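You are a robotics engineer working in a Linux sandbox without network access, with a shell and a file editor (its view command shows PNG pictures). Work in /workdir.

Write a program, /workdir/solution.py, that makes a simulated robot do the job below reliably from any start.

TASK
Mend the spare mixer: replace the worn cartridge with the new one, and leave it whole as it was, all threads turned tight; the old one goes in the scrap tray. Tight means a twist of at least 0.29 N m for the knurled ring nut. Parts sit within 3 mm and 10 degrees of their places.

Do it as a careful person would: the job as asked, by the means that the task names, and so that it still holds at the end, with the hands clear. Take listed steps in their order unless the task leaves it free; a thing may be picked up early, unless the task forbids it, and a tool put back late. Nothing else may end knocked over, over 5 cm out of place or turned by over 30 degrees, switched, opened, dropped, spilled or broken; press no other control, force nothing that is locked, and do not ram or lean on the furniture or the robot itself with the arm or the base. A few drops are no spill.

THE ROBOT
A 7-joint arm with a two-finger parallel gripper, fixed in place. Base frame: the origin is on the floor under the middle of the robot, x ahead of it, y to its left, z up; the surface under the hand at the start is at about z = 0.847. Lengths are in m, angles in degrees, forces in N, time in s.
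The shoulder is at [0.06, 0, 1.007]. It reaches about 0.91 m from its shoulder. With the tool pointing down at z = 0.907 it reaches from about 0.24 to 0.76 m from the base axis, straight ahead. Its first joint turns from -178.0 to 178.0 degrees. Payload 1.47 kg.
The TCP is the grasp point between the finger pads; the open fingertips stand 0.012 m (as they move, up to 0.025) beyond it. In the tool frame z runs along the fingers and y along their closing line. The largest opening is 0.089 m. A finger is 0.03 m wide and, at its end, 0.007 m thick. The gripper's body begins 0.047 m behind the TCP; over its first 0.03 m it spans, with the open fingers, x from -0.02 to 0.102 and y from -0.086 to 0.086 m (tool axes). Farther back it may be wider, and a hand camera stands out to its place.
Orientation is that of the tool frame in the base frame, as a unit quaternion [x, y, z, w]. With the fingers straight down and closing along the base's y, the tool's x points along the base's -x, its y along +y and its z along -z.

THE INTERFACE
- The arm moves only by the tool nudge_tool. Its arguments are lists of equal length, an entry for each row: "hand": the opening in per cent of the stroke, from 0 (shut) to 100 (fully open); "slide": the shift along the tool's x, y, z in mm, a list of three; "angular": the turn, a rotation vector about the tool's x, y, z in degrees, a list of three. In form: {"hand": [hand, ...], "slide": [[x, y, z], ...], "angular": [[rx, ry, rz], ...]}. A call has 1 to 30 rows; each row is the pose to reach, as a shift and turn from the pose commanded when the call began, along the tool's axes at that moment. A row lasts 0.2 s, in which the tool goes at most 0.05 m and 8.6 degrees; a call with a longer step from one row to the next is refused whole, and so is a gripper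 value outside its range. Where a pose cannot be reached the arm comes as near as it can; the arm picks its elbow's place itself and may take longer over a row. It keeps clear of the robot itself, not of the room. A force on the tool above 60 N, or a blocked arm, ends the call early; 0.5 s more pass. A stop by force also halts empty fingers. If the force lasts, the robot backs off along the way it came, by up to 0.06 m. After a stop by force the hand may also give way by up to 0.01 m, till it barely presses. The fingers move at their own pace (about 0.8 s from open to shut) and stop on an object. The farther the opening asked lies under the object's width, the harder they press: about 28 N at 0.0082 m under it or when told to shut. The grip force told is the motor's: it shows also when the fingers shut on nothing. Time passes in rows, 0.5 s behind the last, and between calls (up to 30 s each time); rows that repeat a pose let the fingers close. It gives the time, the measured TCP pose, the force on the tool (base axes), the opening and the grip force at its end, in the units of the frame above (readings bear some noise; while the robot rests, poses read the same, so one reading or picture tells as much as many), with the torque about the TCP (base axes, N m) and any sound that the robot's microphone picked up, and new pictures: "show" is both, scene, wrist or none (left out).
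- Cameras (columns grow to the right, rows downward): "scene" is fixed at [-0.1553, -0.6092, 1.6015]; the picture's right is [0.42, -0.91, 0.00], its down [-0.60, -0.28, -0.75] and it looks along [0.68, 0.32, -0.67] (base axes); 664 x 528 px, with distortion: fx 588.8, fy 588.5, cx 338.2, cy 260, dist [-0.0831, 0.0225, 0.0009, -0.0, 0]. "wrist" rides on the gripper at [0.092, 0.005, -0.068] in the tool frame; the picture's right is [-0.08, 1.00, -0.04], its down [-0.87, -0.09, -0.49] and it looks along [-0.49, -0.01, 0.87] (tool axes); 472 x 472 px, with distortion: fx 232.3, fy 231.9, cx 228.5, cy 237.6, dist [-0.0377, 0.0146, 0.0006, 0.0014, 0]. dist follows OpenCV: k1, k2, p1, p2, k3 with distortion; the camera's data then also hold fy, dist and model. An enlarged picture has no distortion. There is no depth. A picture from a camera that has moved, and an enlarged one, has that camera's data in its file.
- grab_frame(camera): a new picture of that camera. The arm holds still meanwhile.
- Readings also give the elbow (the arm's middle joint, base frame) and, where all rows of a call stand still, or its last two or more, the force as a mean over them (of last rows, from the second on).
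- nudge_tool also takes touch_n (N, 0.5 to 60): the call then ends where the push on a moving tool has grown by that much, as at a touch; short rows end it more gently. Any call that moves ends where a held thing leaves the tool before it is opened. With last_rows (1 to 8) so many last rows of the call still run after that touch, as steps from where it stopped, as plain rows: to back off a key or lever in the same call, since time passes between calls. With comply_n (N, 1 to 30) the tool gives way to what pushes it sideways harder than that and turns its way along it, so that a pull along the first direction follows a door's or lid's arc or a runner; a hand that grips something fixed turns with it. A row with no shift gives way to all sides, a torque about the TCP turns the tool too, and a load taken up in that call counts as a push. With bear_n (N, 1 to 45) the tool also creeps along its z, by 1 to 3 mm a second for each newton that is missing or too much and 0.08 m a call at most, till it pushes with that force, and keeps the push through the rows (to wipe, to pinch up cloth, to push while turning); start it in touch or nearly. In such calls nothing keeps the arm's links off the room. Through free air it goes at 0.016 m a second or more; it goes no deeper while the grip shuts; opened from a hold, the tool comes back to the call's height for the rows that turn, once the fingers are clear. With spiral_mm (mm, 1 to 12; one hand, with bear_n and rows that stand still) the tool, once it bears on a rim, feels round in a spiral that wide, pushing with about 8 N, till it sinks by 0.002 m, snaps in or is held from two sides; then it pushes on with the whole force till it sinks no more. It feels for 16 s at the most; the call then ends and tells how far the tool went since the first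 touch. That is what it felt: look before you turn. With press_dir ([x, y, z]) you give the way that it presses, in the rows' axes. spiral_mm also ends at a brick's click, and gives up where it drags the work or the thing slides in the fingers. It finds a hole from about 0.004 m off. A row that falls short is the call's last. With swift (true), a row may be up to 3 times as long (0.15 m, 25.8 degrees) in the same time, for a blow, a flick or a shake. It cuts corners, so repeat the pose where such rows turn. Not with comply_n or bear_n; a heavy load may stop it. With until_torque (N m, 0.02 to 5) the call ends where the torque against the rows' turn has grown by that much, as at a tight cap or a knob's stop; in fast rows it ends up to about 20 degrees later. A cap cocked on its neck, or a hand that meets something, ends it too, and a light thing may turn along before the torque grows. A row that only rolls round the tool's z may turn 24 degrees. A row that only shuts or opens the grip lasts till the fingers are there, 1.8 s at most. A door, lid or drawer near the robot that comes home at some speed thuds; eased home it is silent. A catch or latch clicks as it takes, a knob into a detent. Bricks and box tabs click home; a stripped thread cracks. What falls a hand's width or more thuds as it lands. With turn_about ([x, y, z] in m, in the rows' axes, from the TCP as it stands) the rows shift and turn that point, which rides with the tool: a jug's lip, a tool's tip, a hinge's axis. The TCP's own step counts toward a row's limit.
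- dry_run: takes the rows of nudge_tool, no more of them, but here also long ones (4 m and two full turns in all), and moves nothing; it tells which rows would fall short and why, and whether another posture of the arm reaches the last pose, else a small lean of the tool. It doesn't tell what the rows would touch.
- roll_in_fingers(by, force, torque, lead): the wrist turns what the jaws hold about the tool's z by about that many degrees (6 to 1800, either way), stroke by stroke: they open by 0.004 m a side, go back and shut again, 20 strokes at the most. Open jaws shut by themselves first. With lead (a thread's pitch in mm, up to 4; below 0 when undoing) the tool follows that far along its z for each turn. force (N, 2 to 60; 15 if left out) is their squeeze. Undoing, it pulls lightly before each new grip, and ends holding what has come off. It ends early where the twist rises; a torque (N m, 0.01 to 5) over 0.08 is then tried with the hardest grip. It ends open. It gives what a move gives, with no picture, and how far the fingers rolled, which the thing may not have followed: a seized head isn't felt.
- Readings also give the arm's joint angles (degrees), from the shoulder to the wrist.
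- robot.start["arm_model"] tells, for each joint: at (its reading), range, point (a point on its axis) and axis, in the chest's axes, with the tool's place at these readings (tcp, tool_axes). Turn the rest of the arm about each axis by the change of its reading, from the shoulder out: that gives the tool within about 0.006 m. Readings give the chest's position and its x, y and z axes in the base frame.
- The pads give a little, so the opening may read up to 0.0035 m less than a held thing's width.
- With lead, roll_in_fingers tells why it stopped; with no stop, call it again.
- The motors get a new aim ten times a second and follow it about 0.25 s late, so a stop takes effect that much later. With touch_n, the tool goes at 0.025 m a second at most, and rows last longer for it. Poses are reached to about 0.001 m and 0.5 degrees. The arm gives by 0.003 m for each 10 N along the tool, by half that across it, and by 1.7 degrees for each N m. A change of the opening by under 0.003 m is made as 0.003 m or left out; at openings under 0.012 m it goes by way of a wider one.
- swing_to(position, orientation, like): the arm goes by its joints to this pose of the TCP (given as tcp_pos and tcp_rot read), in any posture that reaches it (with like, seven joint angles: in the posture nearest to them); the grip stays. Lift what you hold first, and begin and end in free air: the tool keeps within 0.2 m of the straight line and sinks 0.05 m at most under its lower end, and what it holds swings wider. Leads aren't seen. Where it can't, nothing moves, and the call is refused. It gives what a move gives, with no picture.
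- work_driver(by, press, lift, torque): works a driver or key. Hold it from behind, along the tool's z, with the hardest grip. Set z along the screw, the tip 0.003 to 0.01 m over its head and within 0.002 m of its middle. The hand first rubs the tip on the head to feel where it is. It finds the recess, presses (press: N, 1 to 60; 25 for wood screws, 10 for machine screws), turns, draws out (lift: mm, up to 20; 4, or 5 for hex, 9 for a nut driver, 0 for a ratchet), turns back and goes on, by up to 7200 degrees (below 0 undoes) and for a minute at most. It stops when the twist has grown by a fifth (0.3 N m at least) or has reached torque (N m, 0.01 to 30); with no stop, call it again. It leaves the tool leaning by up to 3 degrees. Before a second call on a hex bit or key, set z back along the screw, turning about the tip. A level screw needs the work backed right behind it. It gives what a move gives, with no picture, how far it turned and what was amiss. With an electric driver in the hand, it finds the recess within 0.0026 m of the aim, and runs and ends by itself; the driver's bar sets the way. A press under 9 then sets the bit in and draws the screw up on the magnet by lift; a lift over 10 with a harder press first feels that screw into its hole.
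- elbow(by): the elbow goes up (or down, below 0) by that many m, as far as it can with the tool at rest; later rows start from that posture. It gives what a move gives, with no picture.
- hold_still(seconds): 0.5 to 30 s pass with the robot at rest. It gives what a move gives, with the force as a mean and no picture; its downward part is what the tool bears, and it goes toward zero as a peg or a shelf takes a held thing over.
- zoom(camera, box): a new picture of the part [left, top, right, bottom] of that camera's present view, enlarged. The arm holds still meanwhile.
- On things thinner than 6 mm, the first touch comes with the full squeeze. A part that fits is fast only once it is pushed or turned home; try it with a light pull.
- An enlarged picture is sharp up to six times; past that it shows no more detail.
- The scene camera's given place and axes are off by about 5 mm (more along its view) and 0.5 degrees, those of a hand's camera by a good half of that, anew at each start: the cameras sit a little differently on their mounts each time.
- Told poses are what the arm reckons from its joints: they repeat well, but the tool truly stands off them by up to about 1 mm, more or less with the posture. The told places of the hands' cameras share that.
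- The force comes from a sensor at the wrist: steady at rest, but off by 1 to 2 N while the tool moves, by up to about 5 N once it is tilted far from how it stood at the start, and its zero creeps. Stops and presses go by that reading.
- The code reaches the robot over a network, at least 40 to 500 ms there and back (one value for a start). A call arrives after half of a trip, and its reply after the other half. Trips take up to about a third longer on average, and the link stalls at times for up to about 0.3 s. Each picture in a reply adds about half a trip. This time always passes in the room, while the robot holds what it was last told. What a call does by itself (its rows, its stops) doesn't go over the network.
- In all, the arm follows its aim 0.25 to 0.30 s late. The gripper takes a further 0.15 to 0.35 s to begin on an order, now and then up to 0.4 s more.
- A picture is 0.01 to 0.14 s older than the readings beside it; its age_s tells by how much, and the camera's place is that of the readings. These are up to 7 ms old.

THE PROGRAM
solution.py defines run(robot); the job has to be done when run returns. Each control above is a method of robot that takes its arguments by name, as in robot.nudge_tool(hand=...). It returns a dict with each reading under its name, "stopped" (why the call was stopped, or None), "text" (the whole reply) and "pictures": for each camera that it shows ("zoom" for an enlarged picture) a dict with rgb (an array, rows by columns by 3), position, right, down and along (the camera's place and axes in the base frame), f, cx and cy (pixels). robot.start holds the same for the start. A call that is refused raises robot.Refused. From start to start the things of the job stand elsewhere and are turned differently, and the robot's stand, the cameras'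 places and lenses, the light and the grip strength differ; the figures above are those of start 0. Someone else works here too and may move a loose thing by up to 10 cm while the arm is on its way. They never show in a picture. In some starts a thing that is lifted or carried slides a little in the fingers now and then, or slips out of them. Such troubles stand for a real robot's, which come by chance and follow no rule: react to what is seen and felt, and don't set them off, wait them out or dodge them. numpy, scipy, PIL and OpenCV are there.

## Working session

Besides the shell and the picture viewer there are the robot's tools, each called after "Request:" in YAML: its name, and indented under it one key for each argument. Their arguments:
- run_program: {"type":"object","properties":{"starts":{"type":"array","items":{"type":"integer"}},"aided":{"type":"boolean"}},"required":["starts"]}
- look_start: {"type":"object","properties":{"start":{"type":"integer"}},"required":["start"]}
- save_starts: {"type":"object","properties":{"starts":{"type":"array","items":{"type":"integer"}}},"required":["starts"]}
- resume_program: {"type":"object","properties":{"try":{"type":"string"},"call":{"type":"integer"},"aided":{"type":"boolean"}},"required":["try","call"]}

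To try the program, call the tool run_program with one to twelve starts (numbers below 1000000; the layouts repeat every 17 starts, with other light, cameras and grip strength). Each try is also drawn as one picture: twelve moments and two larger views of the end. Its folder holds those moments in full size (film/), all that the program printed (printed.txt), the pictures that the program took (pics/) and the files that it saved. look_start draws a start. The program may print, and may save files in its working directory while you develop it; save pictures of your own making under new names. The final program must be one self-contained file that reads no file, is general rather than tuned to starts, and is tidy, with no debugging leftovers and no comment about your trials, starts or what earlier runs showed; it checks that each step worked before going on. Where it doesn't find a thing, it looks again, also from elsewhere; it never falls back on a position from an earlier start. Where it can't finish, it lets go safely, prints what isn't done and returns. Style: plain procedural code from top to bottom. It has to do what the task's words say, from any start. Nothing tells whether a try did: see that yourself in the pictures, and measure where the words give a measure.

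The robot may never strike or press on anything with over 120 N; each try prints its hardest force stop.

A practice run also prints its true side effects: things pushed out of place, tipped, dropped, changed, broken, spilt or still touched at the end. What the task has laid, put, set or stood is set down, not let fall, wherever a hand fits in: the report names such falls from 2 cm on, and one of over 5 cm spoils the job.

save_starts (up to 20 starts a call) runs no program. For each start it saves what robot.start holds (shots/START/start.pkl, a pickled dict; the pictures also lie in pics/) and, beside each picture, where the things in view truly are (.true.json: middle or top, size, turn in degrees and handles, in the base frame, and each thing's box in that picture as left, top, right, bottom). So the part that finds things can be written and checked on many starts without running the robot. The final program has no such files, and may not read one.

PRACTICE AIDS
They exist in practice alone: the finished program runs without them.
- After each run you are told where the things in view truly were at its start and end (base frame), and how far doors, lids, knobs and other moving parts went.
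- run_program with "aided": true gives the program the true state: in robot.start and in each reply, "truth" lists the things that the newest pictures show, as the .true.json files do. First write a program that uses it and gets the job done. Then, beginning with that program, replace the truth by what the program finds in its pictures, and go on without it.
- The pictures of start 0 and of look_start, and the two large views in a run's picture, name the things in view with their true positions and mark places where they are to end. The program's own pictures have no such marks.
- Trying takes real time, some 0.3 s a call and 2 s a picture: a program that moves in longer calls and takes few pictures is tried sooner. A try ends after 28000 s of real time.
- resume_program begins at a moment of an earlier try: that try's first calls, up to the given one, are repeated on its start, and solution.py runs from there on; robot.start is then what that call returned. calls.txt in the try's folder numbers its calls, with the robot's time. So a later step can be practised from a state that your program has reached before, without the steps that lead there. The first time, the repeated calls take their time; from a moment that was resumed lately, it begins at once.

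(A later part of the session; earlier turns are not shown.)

View /workdir/runs/038_start3064/shroud_round.png

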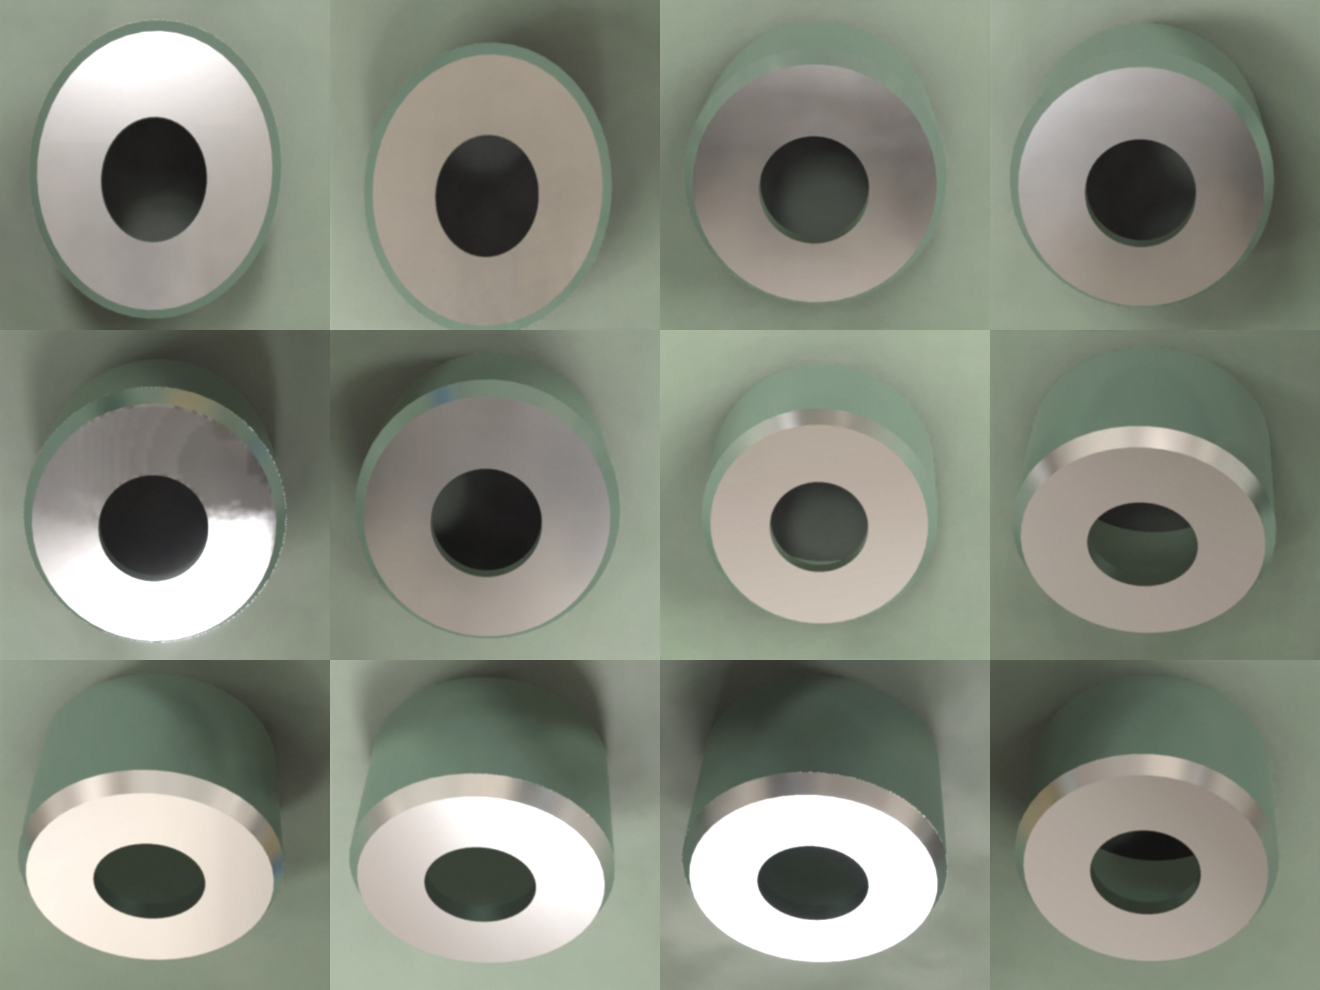

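Request:
run_program:
  starts: [4080,4081,4083,4085,4086,4088,4089,4090,4092,4093,4095,4096]

```text
start 4080: the program ran to its end; ended at 1280 s after 628 calls; force stops 0; side effects: none; picture: runs/039_start4080/film.png
truly, at the start (base frame, m): new cartridge middle [0.296, -0.338, 0.879], turned 178.0 degrees; chrome shroud middle [0.491, -0.304, 0.953], turned -134.0 degrees; mixer lever middle [0.471, -0.284, 0.989], turned -134.0 degrees; scrap tray top [0.362, -0.493, 0.852], turned -146.0 degrees; scrap tray middle [0.362, -0.493, 0.86], turned -146.0 degrees; spray bottle middle [0.165, -0.671, 0.986], turned 25.0 degrees
truly, at the end (base frame, m): new cartridge middle [0.49, -0.302, 0.96], turned -134.0 degrees; knurled ring nut middle [0.491, -0.304, 0.951], turned -102.0 degrees; chrome shroud middle [0.491, -0.304, 0.953], turned -9.0 degrees; mixer lever middle [0.471, -0.284, 0.989], turned -135.0 degrees; worn cartridge middle [0.346, -0.49, 0.883], turned -29.0 degrees; scrap tray top [0.362, -0.494, 0.852], turned -146.0 degrees; leaflet middle [0.667, -0.565, 0.99], turned -116.0 degrees; bath salt box middle [0.741, -0.191, 0.899], turned 26.0 degrees; scrap tray middle [0.362, -0.494, 0.86], turned -146.0 degrees
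The new cartridge is home, +0.1 mm off the former height.
The nut is tightened to 0.4 N m, -1.6 mm off the former height.
Trouble: the part is not between the fingers.
Trouble: the shroud is not where it was looked for.
The shroud is home, -0.1 mm off the former height.
The lever is home, -0.1 mm off the former height.
The mixer is mended.

start 4081: the program ran to its end; ended at 1320 s after 717 calls; force stops 0; side effects: none; picture: runs/039_start4081/film.png
truly, at the start (base frame, m): new cartridge middle [0.311, -0.323, 0.863], turned 138.0 degrees; chrome shroud middle [0.453, -0.4, 0.936], turned -140.0 degrees; mixer lever middle [0.434, -0.377, 0.973], turned -140.0 degrees; scrap tray top [0.271, -0.539, 0.835], turned -129.0 degrees; hand cream tube middle [0.455, -0.211, 0.903], turned 100.0 degrees; toothbrush cup middle [0.597, -0.23, 0.883], turned 65.0 degrees
truly, at the end (base frame, m): new cartridge middle [0.452, -0.398, 0.944], turned -140.0 degrees; knurled ring nut middle [0.453, -0.4, 0.935], turned -61.0 degrees; chrome shroud middle [0.453, -0.4, 0.936], turned -140.0 degrees; mixer lever middle [0.434, -0.377, 0.973], turned -140.0 degrees; worn cartridge middle [0.241, -0.541, 0.867], turned 31.0 degrees; scrap tray top [0.271, -0.539, 0.835], turned -129.0 degrees; hand cream tube middle [0.455, -0.211, 0.903], turned 100.0 degrees; toothbrush cup middle [0.597, -0.23, 0.883], turned 65.0 degrees; leaflet middle [0.608, -0.611, 0.973], turned -156.0 degrees; scrap tray middle [0.271, -0.539, 0.844], turned -129.0 degrees; bath salt box middle [0.132, -0.378, 0.883], turned 17.0 degrees
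The new cartridge is home, +0.1 mm off the former height.
The nut is tightened to 0.4 N m, +0.2 mm off the former height.
The shroud is home, -0.2 mm off the former height.
The lever is home, -0.2 mm off the former height.
The mixer is mended.

start 4083: the program ran to its end; ended at 1295 s after 724 calls; force stops 0; side effects: none; picture: runs/039_start4083/film.png
truly, at the start (base frame, m): new cartridge middle [0.426, 0.553, 0.753], turned 156.0 degrees; chrome shroud middle [0.297, 0.622, 0.828], turned -36.0 degrees; mixer lever middle [0.28, 0.599, 0.865], turned -36.0 degrees; scrap tray top [0.496, 0.452, 0.725], turned 80.0 degrees; cotton ball jar middle [0.528, 0.199, 0.796], turned -154.0 degrees
truly, at the end (base frame, m): new cartridge middle [0.296, 0.621, 0.835], turned -37.0 degrees; knurled ring nut middle [0.297, 0.622, 0.826], turned 29.0 degrees; chrome shroud middle [0.297, 0.622, 0.828], turned -37.0 degrees; mixer lever middle [0.279, 0.599, 0.865], turned -37.0 degrees; worn cartridge middle [0.495, 0.453, 0.757], turned -104.0 degrees; scrap tray top [0.496, 0.452, 0.725], turned 80.0 degrees
The new cartridge is home, +0.5 mm off the former height.
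The nut is tightened to 0.4 N m, -0.3 mm off the former height.
The shroud is home, -0.1 mm off the former height.
The lever is home, +0.2 mm off the former height.
The mixer is mended.

start 4085: the program ran to its end; ended at 1064 s after 546 calls; force stops 0; side effects: none; picture: runs/039_start4085/film.png
truly, at the start (base frame, m): new cartridge middle [0.452, -0.415, 0.837], turned 158.0 degrees; chrome shroud middle [0.545, -0.324, 0.916], turned -127.0 degrees; mixer lever middle [0.52, -0.306, 0.956], turned -127.0 degrees; scrap tray top [0.33, -0.502, 0.807], turned -113.0 degrees; scrap tray middle [0.33, -0.502, 0.816], turned -113.0 degrees
truly, at the end (base frame, m): new cartridge middle [0.543, -0.323, 0.924], turned -126.0 degrees; knurled ring nut middle [0.545, -0.324, 0.914], turned 133.0 degrees; chrome shroud middle [0.545, -0.324, 0.916], turned -126.0 degrees; mixer lever middle [0.52, -0.306, 0.956], turned -127.0 degrees; worn cartridge middle [0.327, -0.499, 0.841], turned -150.0 degrees; scrap tray top [0.33, -0.502, 0.807], turned -113.0 degrees; mini shower gel middle [0.701, -0.292, 0.851], turned -103.0 degrees; leaflet middle [0.763, -0.508, 0.949], turned -138.0 degrees
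The new cartridge is home, +0.2 mm off the former height.
The nut is tightened to 0.4 N m, -1.5 mm off the former height.
The shroud is home, +0.2 mm off the former height.
The lever is home, -0.2 mm off the former height.
The mixer is mended.

start 4086: the program ran to its end; ended at 1152 s after 578 calls; force stops 0; side effects: none; picture: runs/039_start4086/film.png
truly, at the start (base frame, m): new cartridge middle [0.459, -0.179, 0.785], turned 85.0 degrees; chrome shroud middle [0.548, -0.102, 0.854], turned -104.0 degrees; mixer lever middle [0.52, -0.095, 0.888], turned -104.0 degrees; scrap tray top [0.41, -0.296, 0.759], turned 27.0 degrees; scrap tray middle [0.41, -0.296, 0.768], turned 27.0 degrees; spray bottle middle [0.673, 0.034, 0.885], turned 125.0 degrees; soap refill bottle middle [0.473, 0.117, 0.852], turned 159.0 degrees
truly, at the end (base frame, m): new cartridge middle [0.546, -0.101, 0.861], turned -104.0 degrees; knurled ring nut middle [0.548, -0.102, 0.852], turned -84.0 degrees; chrome shroud middle [0.548, -0.102, 0.854], turned -105.0 degrees; mixer lever middle [0.52, -0.095, 0.888], turned -104.0 degrees; worn cartridge middle [0.411, -0.297, 0.789], turned -136.0 degrees; scrap tray top [0.41, -0.296, 0.759], turned 27.0 degrees; spray bottle middle [0.673, 0.034, 0.885], turned 125.0 degrees; soap refill bottle middle [0.473, 0.117, 0.852], turned 159.0 degrees; leaflet middle [0.805, -0.2, 0.896], turned -121.0 degrees
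The new cartridge is home, +0.3 mm off the former height.
The nut is tightened to 0.4 N m, -1.0 mm off the former height.
The shroud is home, -0.1 mm off the former height.
The lever is home, +0.1 mm off the former height.
The mixer is mended.

start 4088: the program ran to its end; ended at 1105 s after 594 calls; force stops 0; side effects: none; picture: runs/039_start4088/film.png
truly, at the start (base frame, m): new cartridge middle [0.44, -0.384, 0.691], turned 118.0 degrees; chrome shroud middle [0.597, -0.239, 0.755], turned -128.0 degrees; mixer lever middle [0.576, -0.222, 0.787], turned -128.0 degrees; scrap tray top [0.385, -0.464, 0.668], turned -141.0 degrees; cream cleanser middle [0.26, -0.297, 0.768], turned -162.0 degrees
truly, at the end (base frame, m): new cartridge middle [0.596, -0.238, 0.761], turned -129.0 degrees; knurled ring nut middle [0.597, -0.239, 0.753], turned -22.0 degrees; chrome shroud middle [0.597, -0.239, 0.755], turned -136.0 degrees; mixer lever middle [0.576, -0.221, 0.787], turned -130.0 degrees; worn cartridge middle [0.387, -0.462, 0.695], turned 164.0 degrees; scrap tray top [0.385, -0.464, 0.668], turned -141.0 degrees; leaflet middle [0.799, -0.403, 0.796], turned -120.0 degrees; cream cleanser middle [0.26, -0.297, 0.768], turned -162.0 degrees; deodorant can middle [0.843, -0.018, 0.744], turned -171.0 degrees
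The new cartridge is home, +0.0 mm off the former height.
Trouble: the nut slipped out of the fingers.
The nut is tightened to 0.4 N m, -0.9 mm off the former height.
The shroud is home, +0.2 mm off the former height.
The lever is home, +0.3 mm off the former height.
The mixer is mended.

start 4089: the program ran to its end; ended at 1545 s after 882 calls; force stops 0; side effects: none; picture: runs/039_start4089/film.png
truly, at the start (base frame, m): new cartridge middle [0.477, -0.419, 0.724], turned -154.0 degrees; chrome shroud middle [0.64, -0.339, 0.787], turned -131.0 degrees; mixer lever middle [0.619, -0.322, 0.819], turned -131.0 degrees; scrap tray top [0.46, -0.557, 0.7], turned -108.0 degrees
truly, at the end (base frame, m): new cartridge middle [0.639, -0.338, 0.794], turned -133.0 degrees; knurled ring nut middle [0.64, -0.339, 0.786], turned -85.0 degrees; chrome shroud middle [0.64, -0.339, 0.787], turned 156.0 degrees; mixer lever middle [0.619, -0.322, 0.819], turned -130.0 degrees; worn cartridge middle [0.461, -0.554, 0.728], turned 134.0 degrees; scrap tray top [0.46, -0.557, 0.7], turned -108.0 degrees; leaflet middle [0.87, -0.42, 0.811], turned -123.0 degrees
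The new cartridge is home, +0.7 mm off the former height.
The nut is tightened to 0.4 N m, +0.1 mm off the former height.
Trouble: the part is not between the fingers.
Trouble: the shroud is not where it was looked for.
The shroud is home, +0.1 mm off the former height.
The lever is home, +0.4 mm off the former height.
The mixer is mended.

start 4090: the program ran to its end; ended at 2077 s after 793 calls; force stops 0; side effects: none; picture: runs/039_start4090/film.png
truly, at the start (base frame, m): new cartridge middle [0.427, -0.373, 0.725], turned -148.0 degrees; chrome shroud middle [0.569, -0.275, 0.799], turned -127.0 degrees; mixer lever middle [0.546, -0.258, 0.835], turned -127.0 degrees; scrap tray top [0.516, -0.508, 0.697], turned -134.0 degrees; hand cream tube middle [0.294, -0.253, 0.768], turned 34.0 degrees
truly, at the end (base frame, m): new cartridge middle [0.568, -0.274, 0.806], turned -128.0 degrees; knurled ring nut middle [0.569, -0.275, 0.797], turned 11.0 degrees; chrome shroud middle [0.569, -0.275, 0.799], turned -130.0 degrees; mixer lever middle [0.546, -0.258, 0.835], turned -127.0 degrees; worn cartridge middle [0.518, -0.506, 0.729], turned 135.0 degrees; scrap tray top [0.516, -0.508, 0.697], turned -134.0 degrees; hand cream tube middle [0.294, -0.253, 0.768], turned 34.0 degrees; scrap tray middle [0.516, -0.508, 0.706], turned -134.0 degrees
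Trouble: the nut slipped out of the fingers.
Trouble: the nut slipped out of the fingers.
Trouble: the nut is not where it was looked for.
Trouble: the nut slipped out of the fingers.
Trouble: the nut slipped out of the fingers.
The new cartridge is home, +0.4 mm off the former height.
The nut is tightened to 0.4 N m, +0.1 mm off the former height.
The shroud is home, -0.1 mm off the former height.
The lever is home, -0.2 mm off the former height.
The mixer is mended.

start 4092: the program ran to its end; ended at 1036 s after 542 calls; force stops 0; side effects: none; picture: runs/039_start4092/film.png
truly, at the start (base frame, m): new cartridge middle [0.558, -0.402, 0.844], turned 65.0 degrees; chrome shroud middle [0.527, -0.325, 0.923], turned -140.0 degrees; mixer lever middle [0.507, -0.302, 0.963], turned -140.0 degrees; scrap tray top [0.352, -0.416, 0.815], turned 101.0 degrees; cream cleanser middle [0.424, -0.157, 0.922], turned 116.0 degrees; scrap tray middle [0.352, -0.416, 0.825], turned 101.0 degrees
truly, at the end (base frame, m): new cartridge middle [0.526, -0.324, 0.931], turned -140.0 degrees; knurled ring nut middle [0.527, -0.325, 0.921], turned -129.0 degrees; chrome shroud middle [0.527, -0.325, 0.923], turned -139.0 degrees; mixer lever middle [0.507, -0.302, 0.963], turned -140.0 degrees; worn cartridge middle [0.351, -0.415, 0.849], turned -165.0 degrees; scrap tray top [0.352, -0.416, 0.815], turned 101.0 degrees; cream cleanser middle [0.424, -0.157, 0.922], turned 116.0 degrees; scrap tray middle [0.352, -0.416, 0.825], turned 101.0 degrees
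The new cartridge is home, +0.4 mm off the former height.
The nut is tightened to 0.4 N m, -0.6 mm off the former height.
The shroud is home, -0.2 mm off the former height.
The lever is home, +0.1 mm off the former height.
The mixer is mended.

start 4093: the program ran to its end; ended at 1071 s after 529 calls; force stops 0; side effects: none; picture: runs/039_start4093/film.png
truly, at the start (base frame, m): new cartridge middle [0.149, -0.604, 0.798], turned 136.0 degrees; chrome shroud middle [0.232, -0.515, 0.868], turned -168.0 degrees; mixer lever middle [0.226, -0.489, 0.902], turned -168.0 degrees; scrap tray top [0.03, -0.629, 0.772], turned 148.0 degrees; mini lotion middle [0.086, -0.398, 0.816], turned 8.0 degrees; scrap tray middle [0.03, -0.629, 0.78], turned 148.0 degrees
truly, at the end (base frame, m): new cartridge middle [0.232, -0.514, 0.875], turned -167.0 degrees; knurled ring nut middle [0.232, -0.515, 0.866], turned -9.0 degrees; chrome shroud middle [0.232, -0.515, 0.868], turned -167.0 degrees; mixer lever middle [0.226, -0.489, 0.902], turned -168.0 degrees; worn cartridge middle [0.031, -0.627, 0.802], turned -180.0 degrees; scrap tray top [0.03, -0.629, 0.772], turned 148.0 degrees; mini lotion middle [0.086, -0.398, 0.816], turned 8.0 degrees; leaflet middle [0.286, -0.833, 0.901], turned -154.0 degrees; scrap tray middle [0.03, -0.629, 0.78], turned 148.0 degrees
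The new cartridge is home, -0.1 mm off the former height.
The nut is tightened to 0.4 N m, -0.2 mm off the former height.
The shroud is home, +0.0 mm off the former height.
The lever is home, +0.1 mm off the former height.
The mixer is mended.

start 4095: the program ran to its end; ended at 1357 s after 781 calls; force stops 0; side effects: none; picture: runs/039_start4095/film.png
truly, at the start (base frame, m): new cartridge middle [0.492, -0.395, 0.756], turned -79.0 degrees; chrome shroud middle [0.622, -0.32, 0.831], turned -136.0 degrees; mixer lever middle [0.602, -0.299, 0.868], turned -136.0 degrees; scrap tray top [0.433, -0.532, 0.727], turned -132.0 degrees; scrap tray middle [0.433, -0.532, 0.736], turned -132.0 degrees
truly, at the end (base frame, m): new cartridge middle [0.621, -0.319, 0.839], turned -136.0 degrees; knurled ring nut middle [0.622, -0.32, 0.829], turned 124.0 degrees; chrome shroud middle [0.622, -0.32, 0.831], turned -136.0 degrees; mixer lever middle [0.602, -0.299, 0.868], turned -136.0 degrees; worn cartridge middle [0.432, -0.537, 0.76], turned -15.0 degrees; scrap tray top [0.433, -0.532, 0.727], turned -132.0 degrees; leaflet middle [0.837, -0.381, 0.851], turned -134.0 degrees; spray bottle middle [0.826, -0.048, 0.866], turned -113.0 degrees
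The new cartridge is home, -0.3 mm off the former height.
The nut is tightened to 0.4 N m, -0.4 mm off the former height.
The shroud is home, -0.5 mm off the former height.
The lever is home, +0.0 mm off the former height.
The mixer is mended.

start 4096: the program ran to its end; ended at 1289 s after 637 calls; force stops 0; side effects: none; picture: runs/039_start4096/film.png
truly, at the start (base frame, m): new cartridge middle [0.451, -0.575, 0.622], turned 133.0 degrees; chrome shroud middle [0.52, -0.422, 0.683], turned -135.0 degrees; mixer lever middle [0.501, -0.402, 0.714], turned -135.0 degrees; scrap tray top [0.271, -0.568, 0.598], turned 102.0 degrees; plaster box middle [0.199, -0.338, 0.649], turned -15.0 degrees; scrap tray middle [0.271, -0.568, 0.605], turned 102.0 degrees
truly, at the end (base frame, m): new cartridge middle [0.519, -0.421, 0.69], turned -136.0 degrees; knurled ring nut middle [0.52, -0.422, 0.682], turned -15.0 degrees; chrome shroud middle [0.52, -0.422, 0.683], turned -135.0 degrees; mixer lever middle [0.501, -0.402, 0.714], turned -136.0 degrees; worn cartridge middle [0.269, -0.563, 0.625], turned -165.0 degrees; scrap tray top [0.271, -0.568, 0.598], turned 102.0 degrees; cotton ball jar middle [0.345, -0.264, 0.661], turned 87.0 degrees; leaflet middle [0.719, -0.632, 0.716], turned -124.0 degrees; plaster box middle [0.199, -0.338, 0.649], turned -15.0 degrees; scrap tray middle [0.271, -0.568, 0.605], turned 102.0 degrees
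The new cartridge is home, +0.2 mm off the former height.
The nut is tightened to 0.4 N m, +0.3 mm off the former height.
The shroud is home, -0.2 mm off the former height.
Trouble: the hand met something on its way.
Trouble: the lever is not where it was looked for.
The lever is home, +0.0 mm off the former height.
The mixer is mended.
```

```bash
cd /workdir && python - <<'E'
import glob, cv2, numpy as np
for run in ('037','039'):
    tiles=[]
    for d in sorted(glob.glob(f'runs/{run}_*')):
        im=cv2.imread(d+'/film.png')[600:1000,68:571]
        t=cv2.resize(im,(440,350))
        cv2.putText(t,d[-4:],(5,340),0,0.8,(255,255,255),2)
        tiles.append(t)
    cv2.imwrite(f'dev/ends_{run}.png',np.vstack([np.hstack(tiles[i:i+4]) for i in range(0,12,4)]))
E
cmp solution.py runs/039_start4096/solution.py && cmp solution.py runs/037_start3060/solution.py && echo "final file = tested file"
echo "tries with slips: $(grep -l slipped runs/03[79]_*/printed.txt | wc -l), slips: $(cat runs/03[79]_*/printed.txt | grep -c slipped)"
cat runs/03[79]_*/printed.txt | grep -E "Trouble|mended|Not done" | sort | uniq -c; cat runs/03[79]_*/printed.txt | grep -o "tightened to [0-9.]*" | sort | uniq -c
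```

```text
final file = tested file
tries with slips: 7, slips: 15
     24 The mixer is mended.
      2 Trouble: the hand met something on its way.
      4 Trouble: the lever is not where it was looked for.
      3 Trouble: the lever slipped out of the fingers.
      1 Trouble: the nut is not where it was looked for.
      8 Trouble: the nut slipped out of the fingers.
      4 Trouble: the part is not between the fingers.
      3 Trouble: the shroud is not where it was looked for.
      3 Trouble: the shroud slipped out of the fingers.
      1 Trouble: the views are not centred on the mixer.
      1 Trouble: the worn cartridge slipped out of the fingers.
     24 tightened to 0.4
```

View /workdir/runs/039_start4096/film.png

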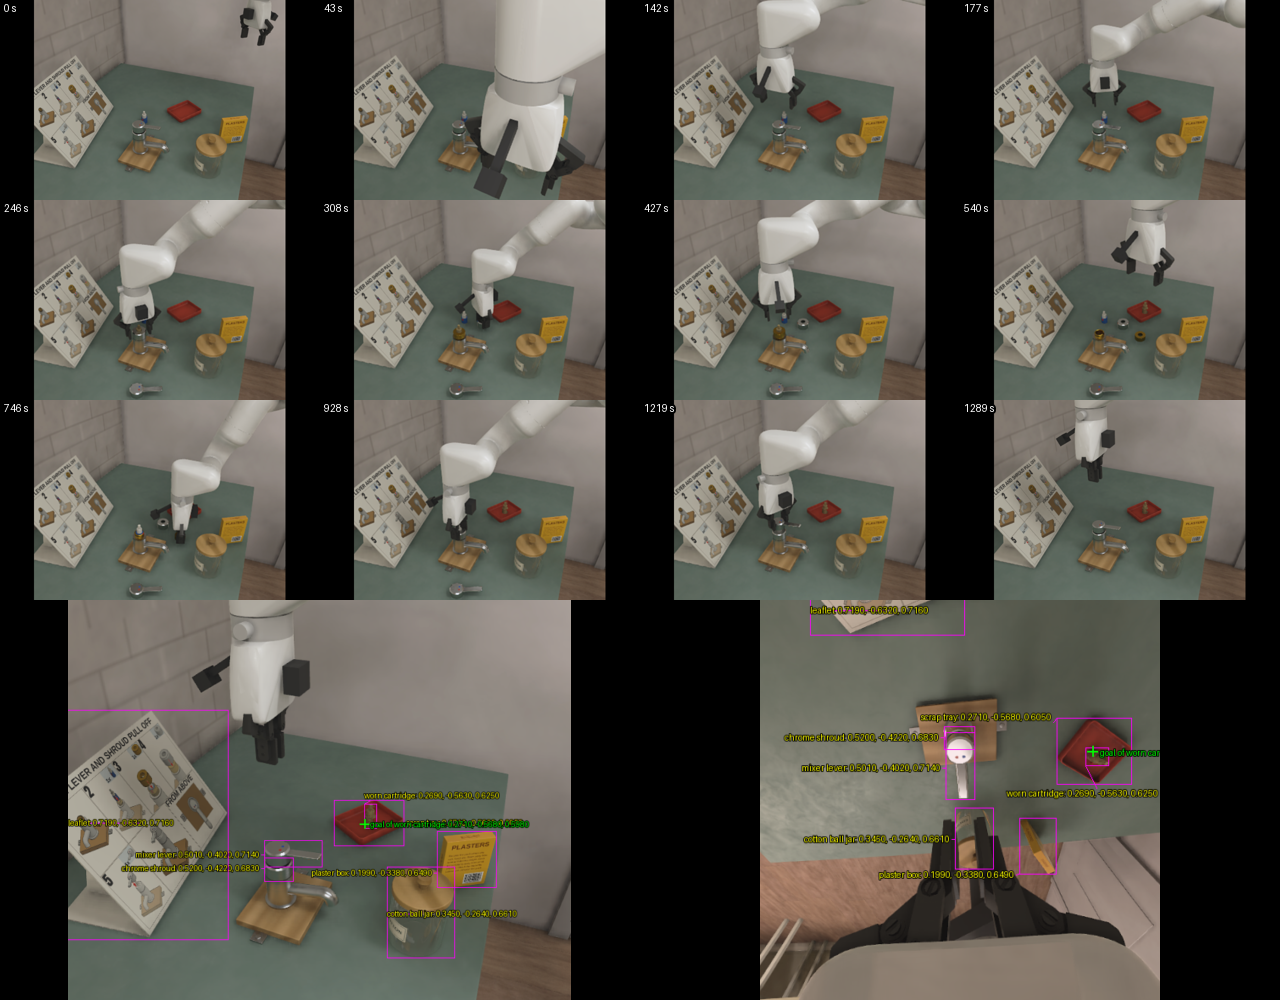

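View /workdir/dev/ends_037.png

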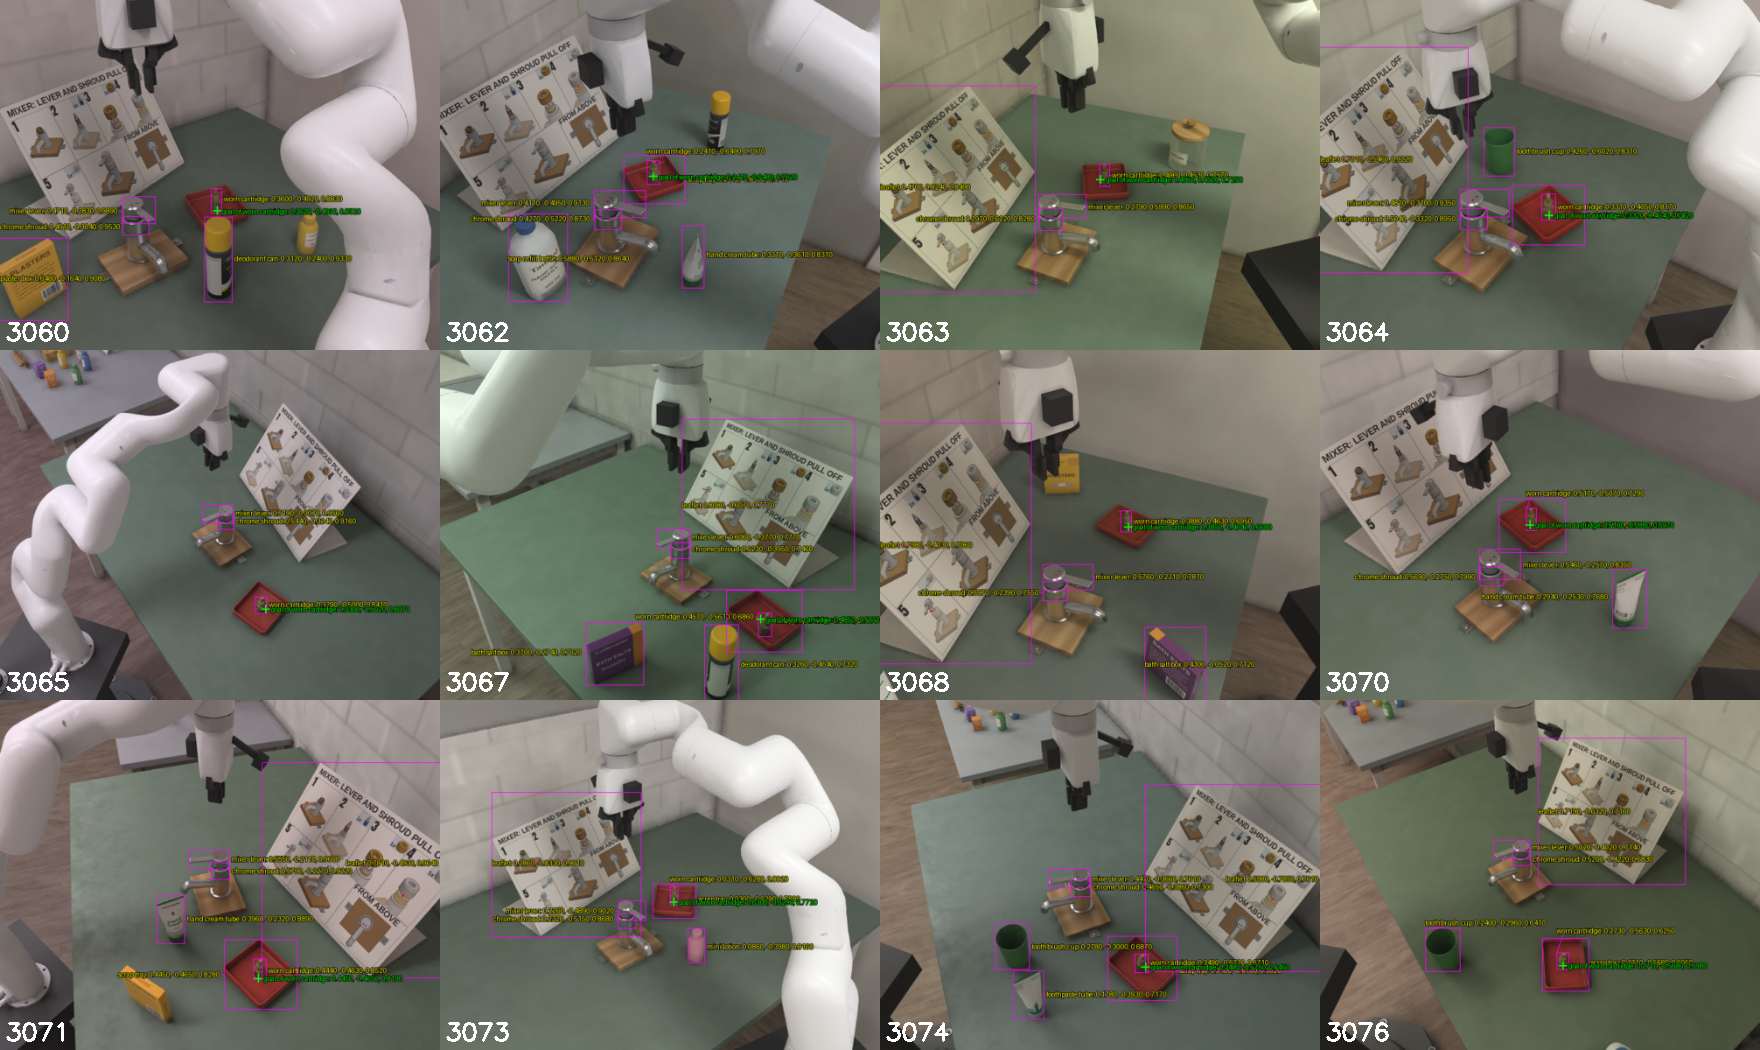

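View /workdir/dev/ends_039.png

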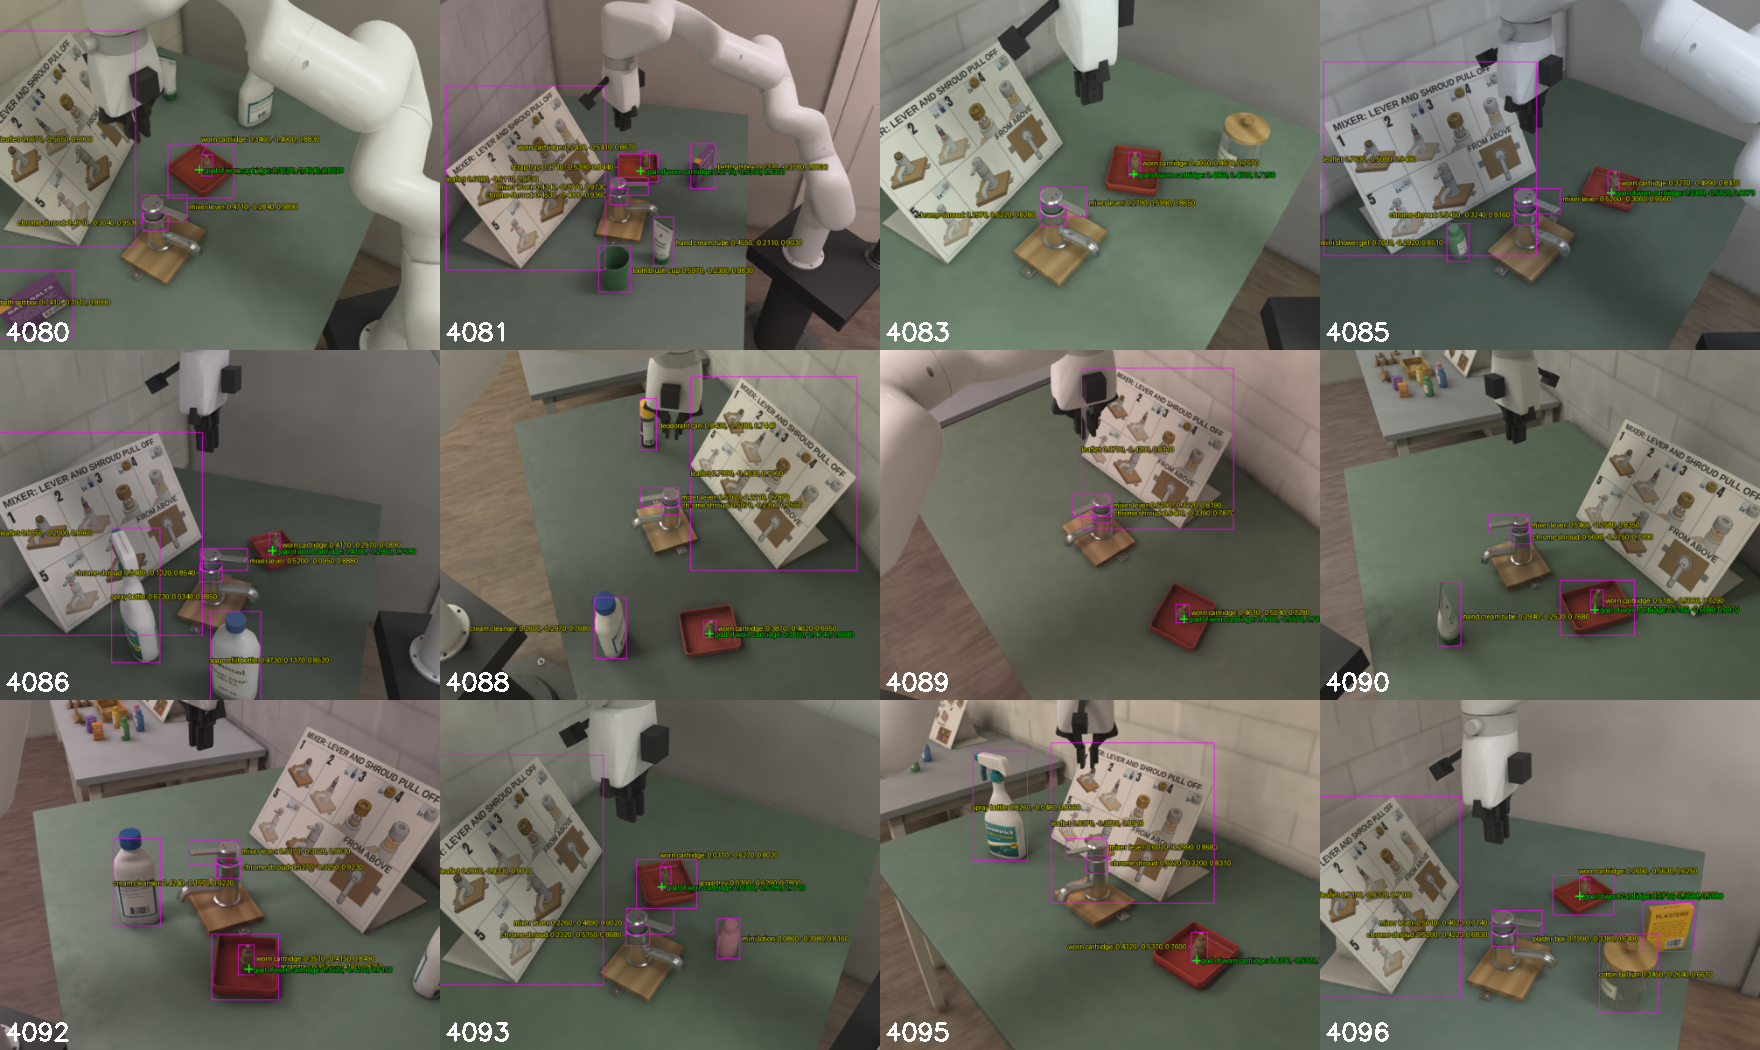

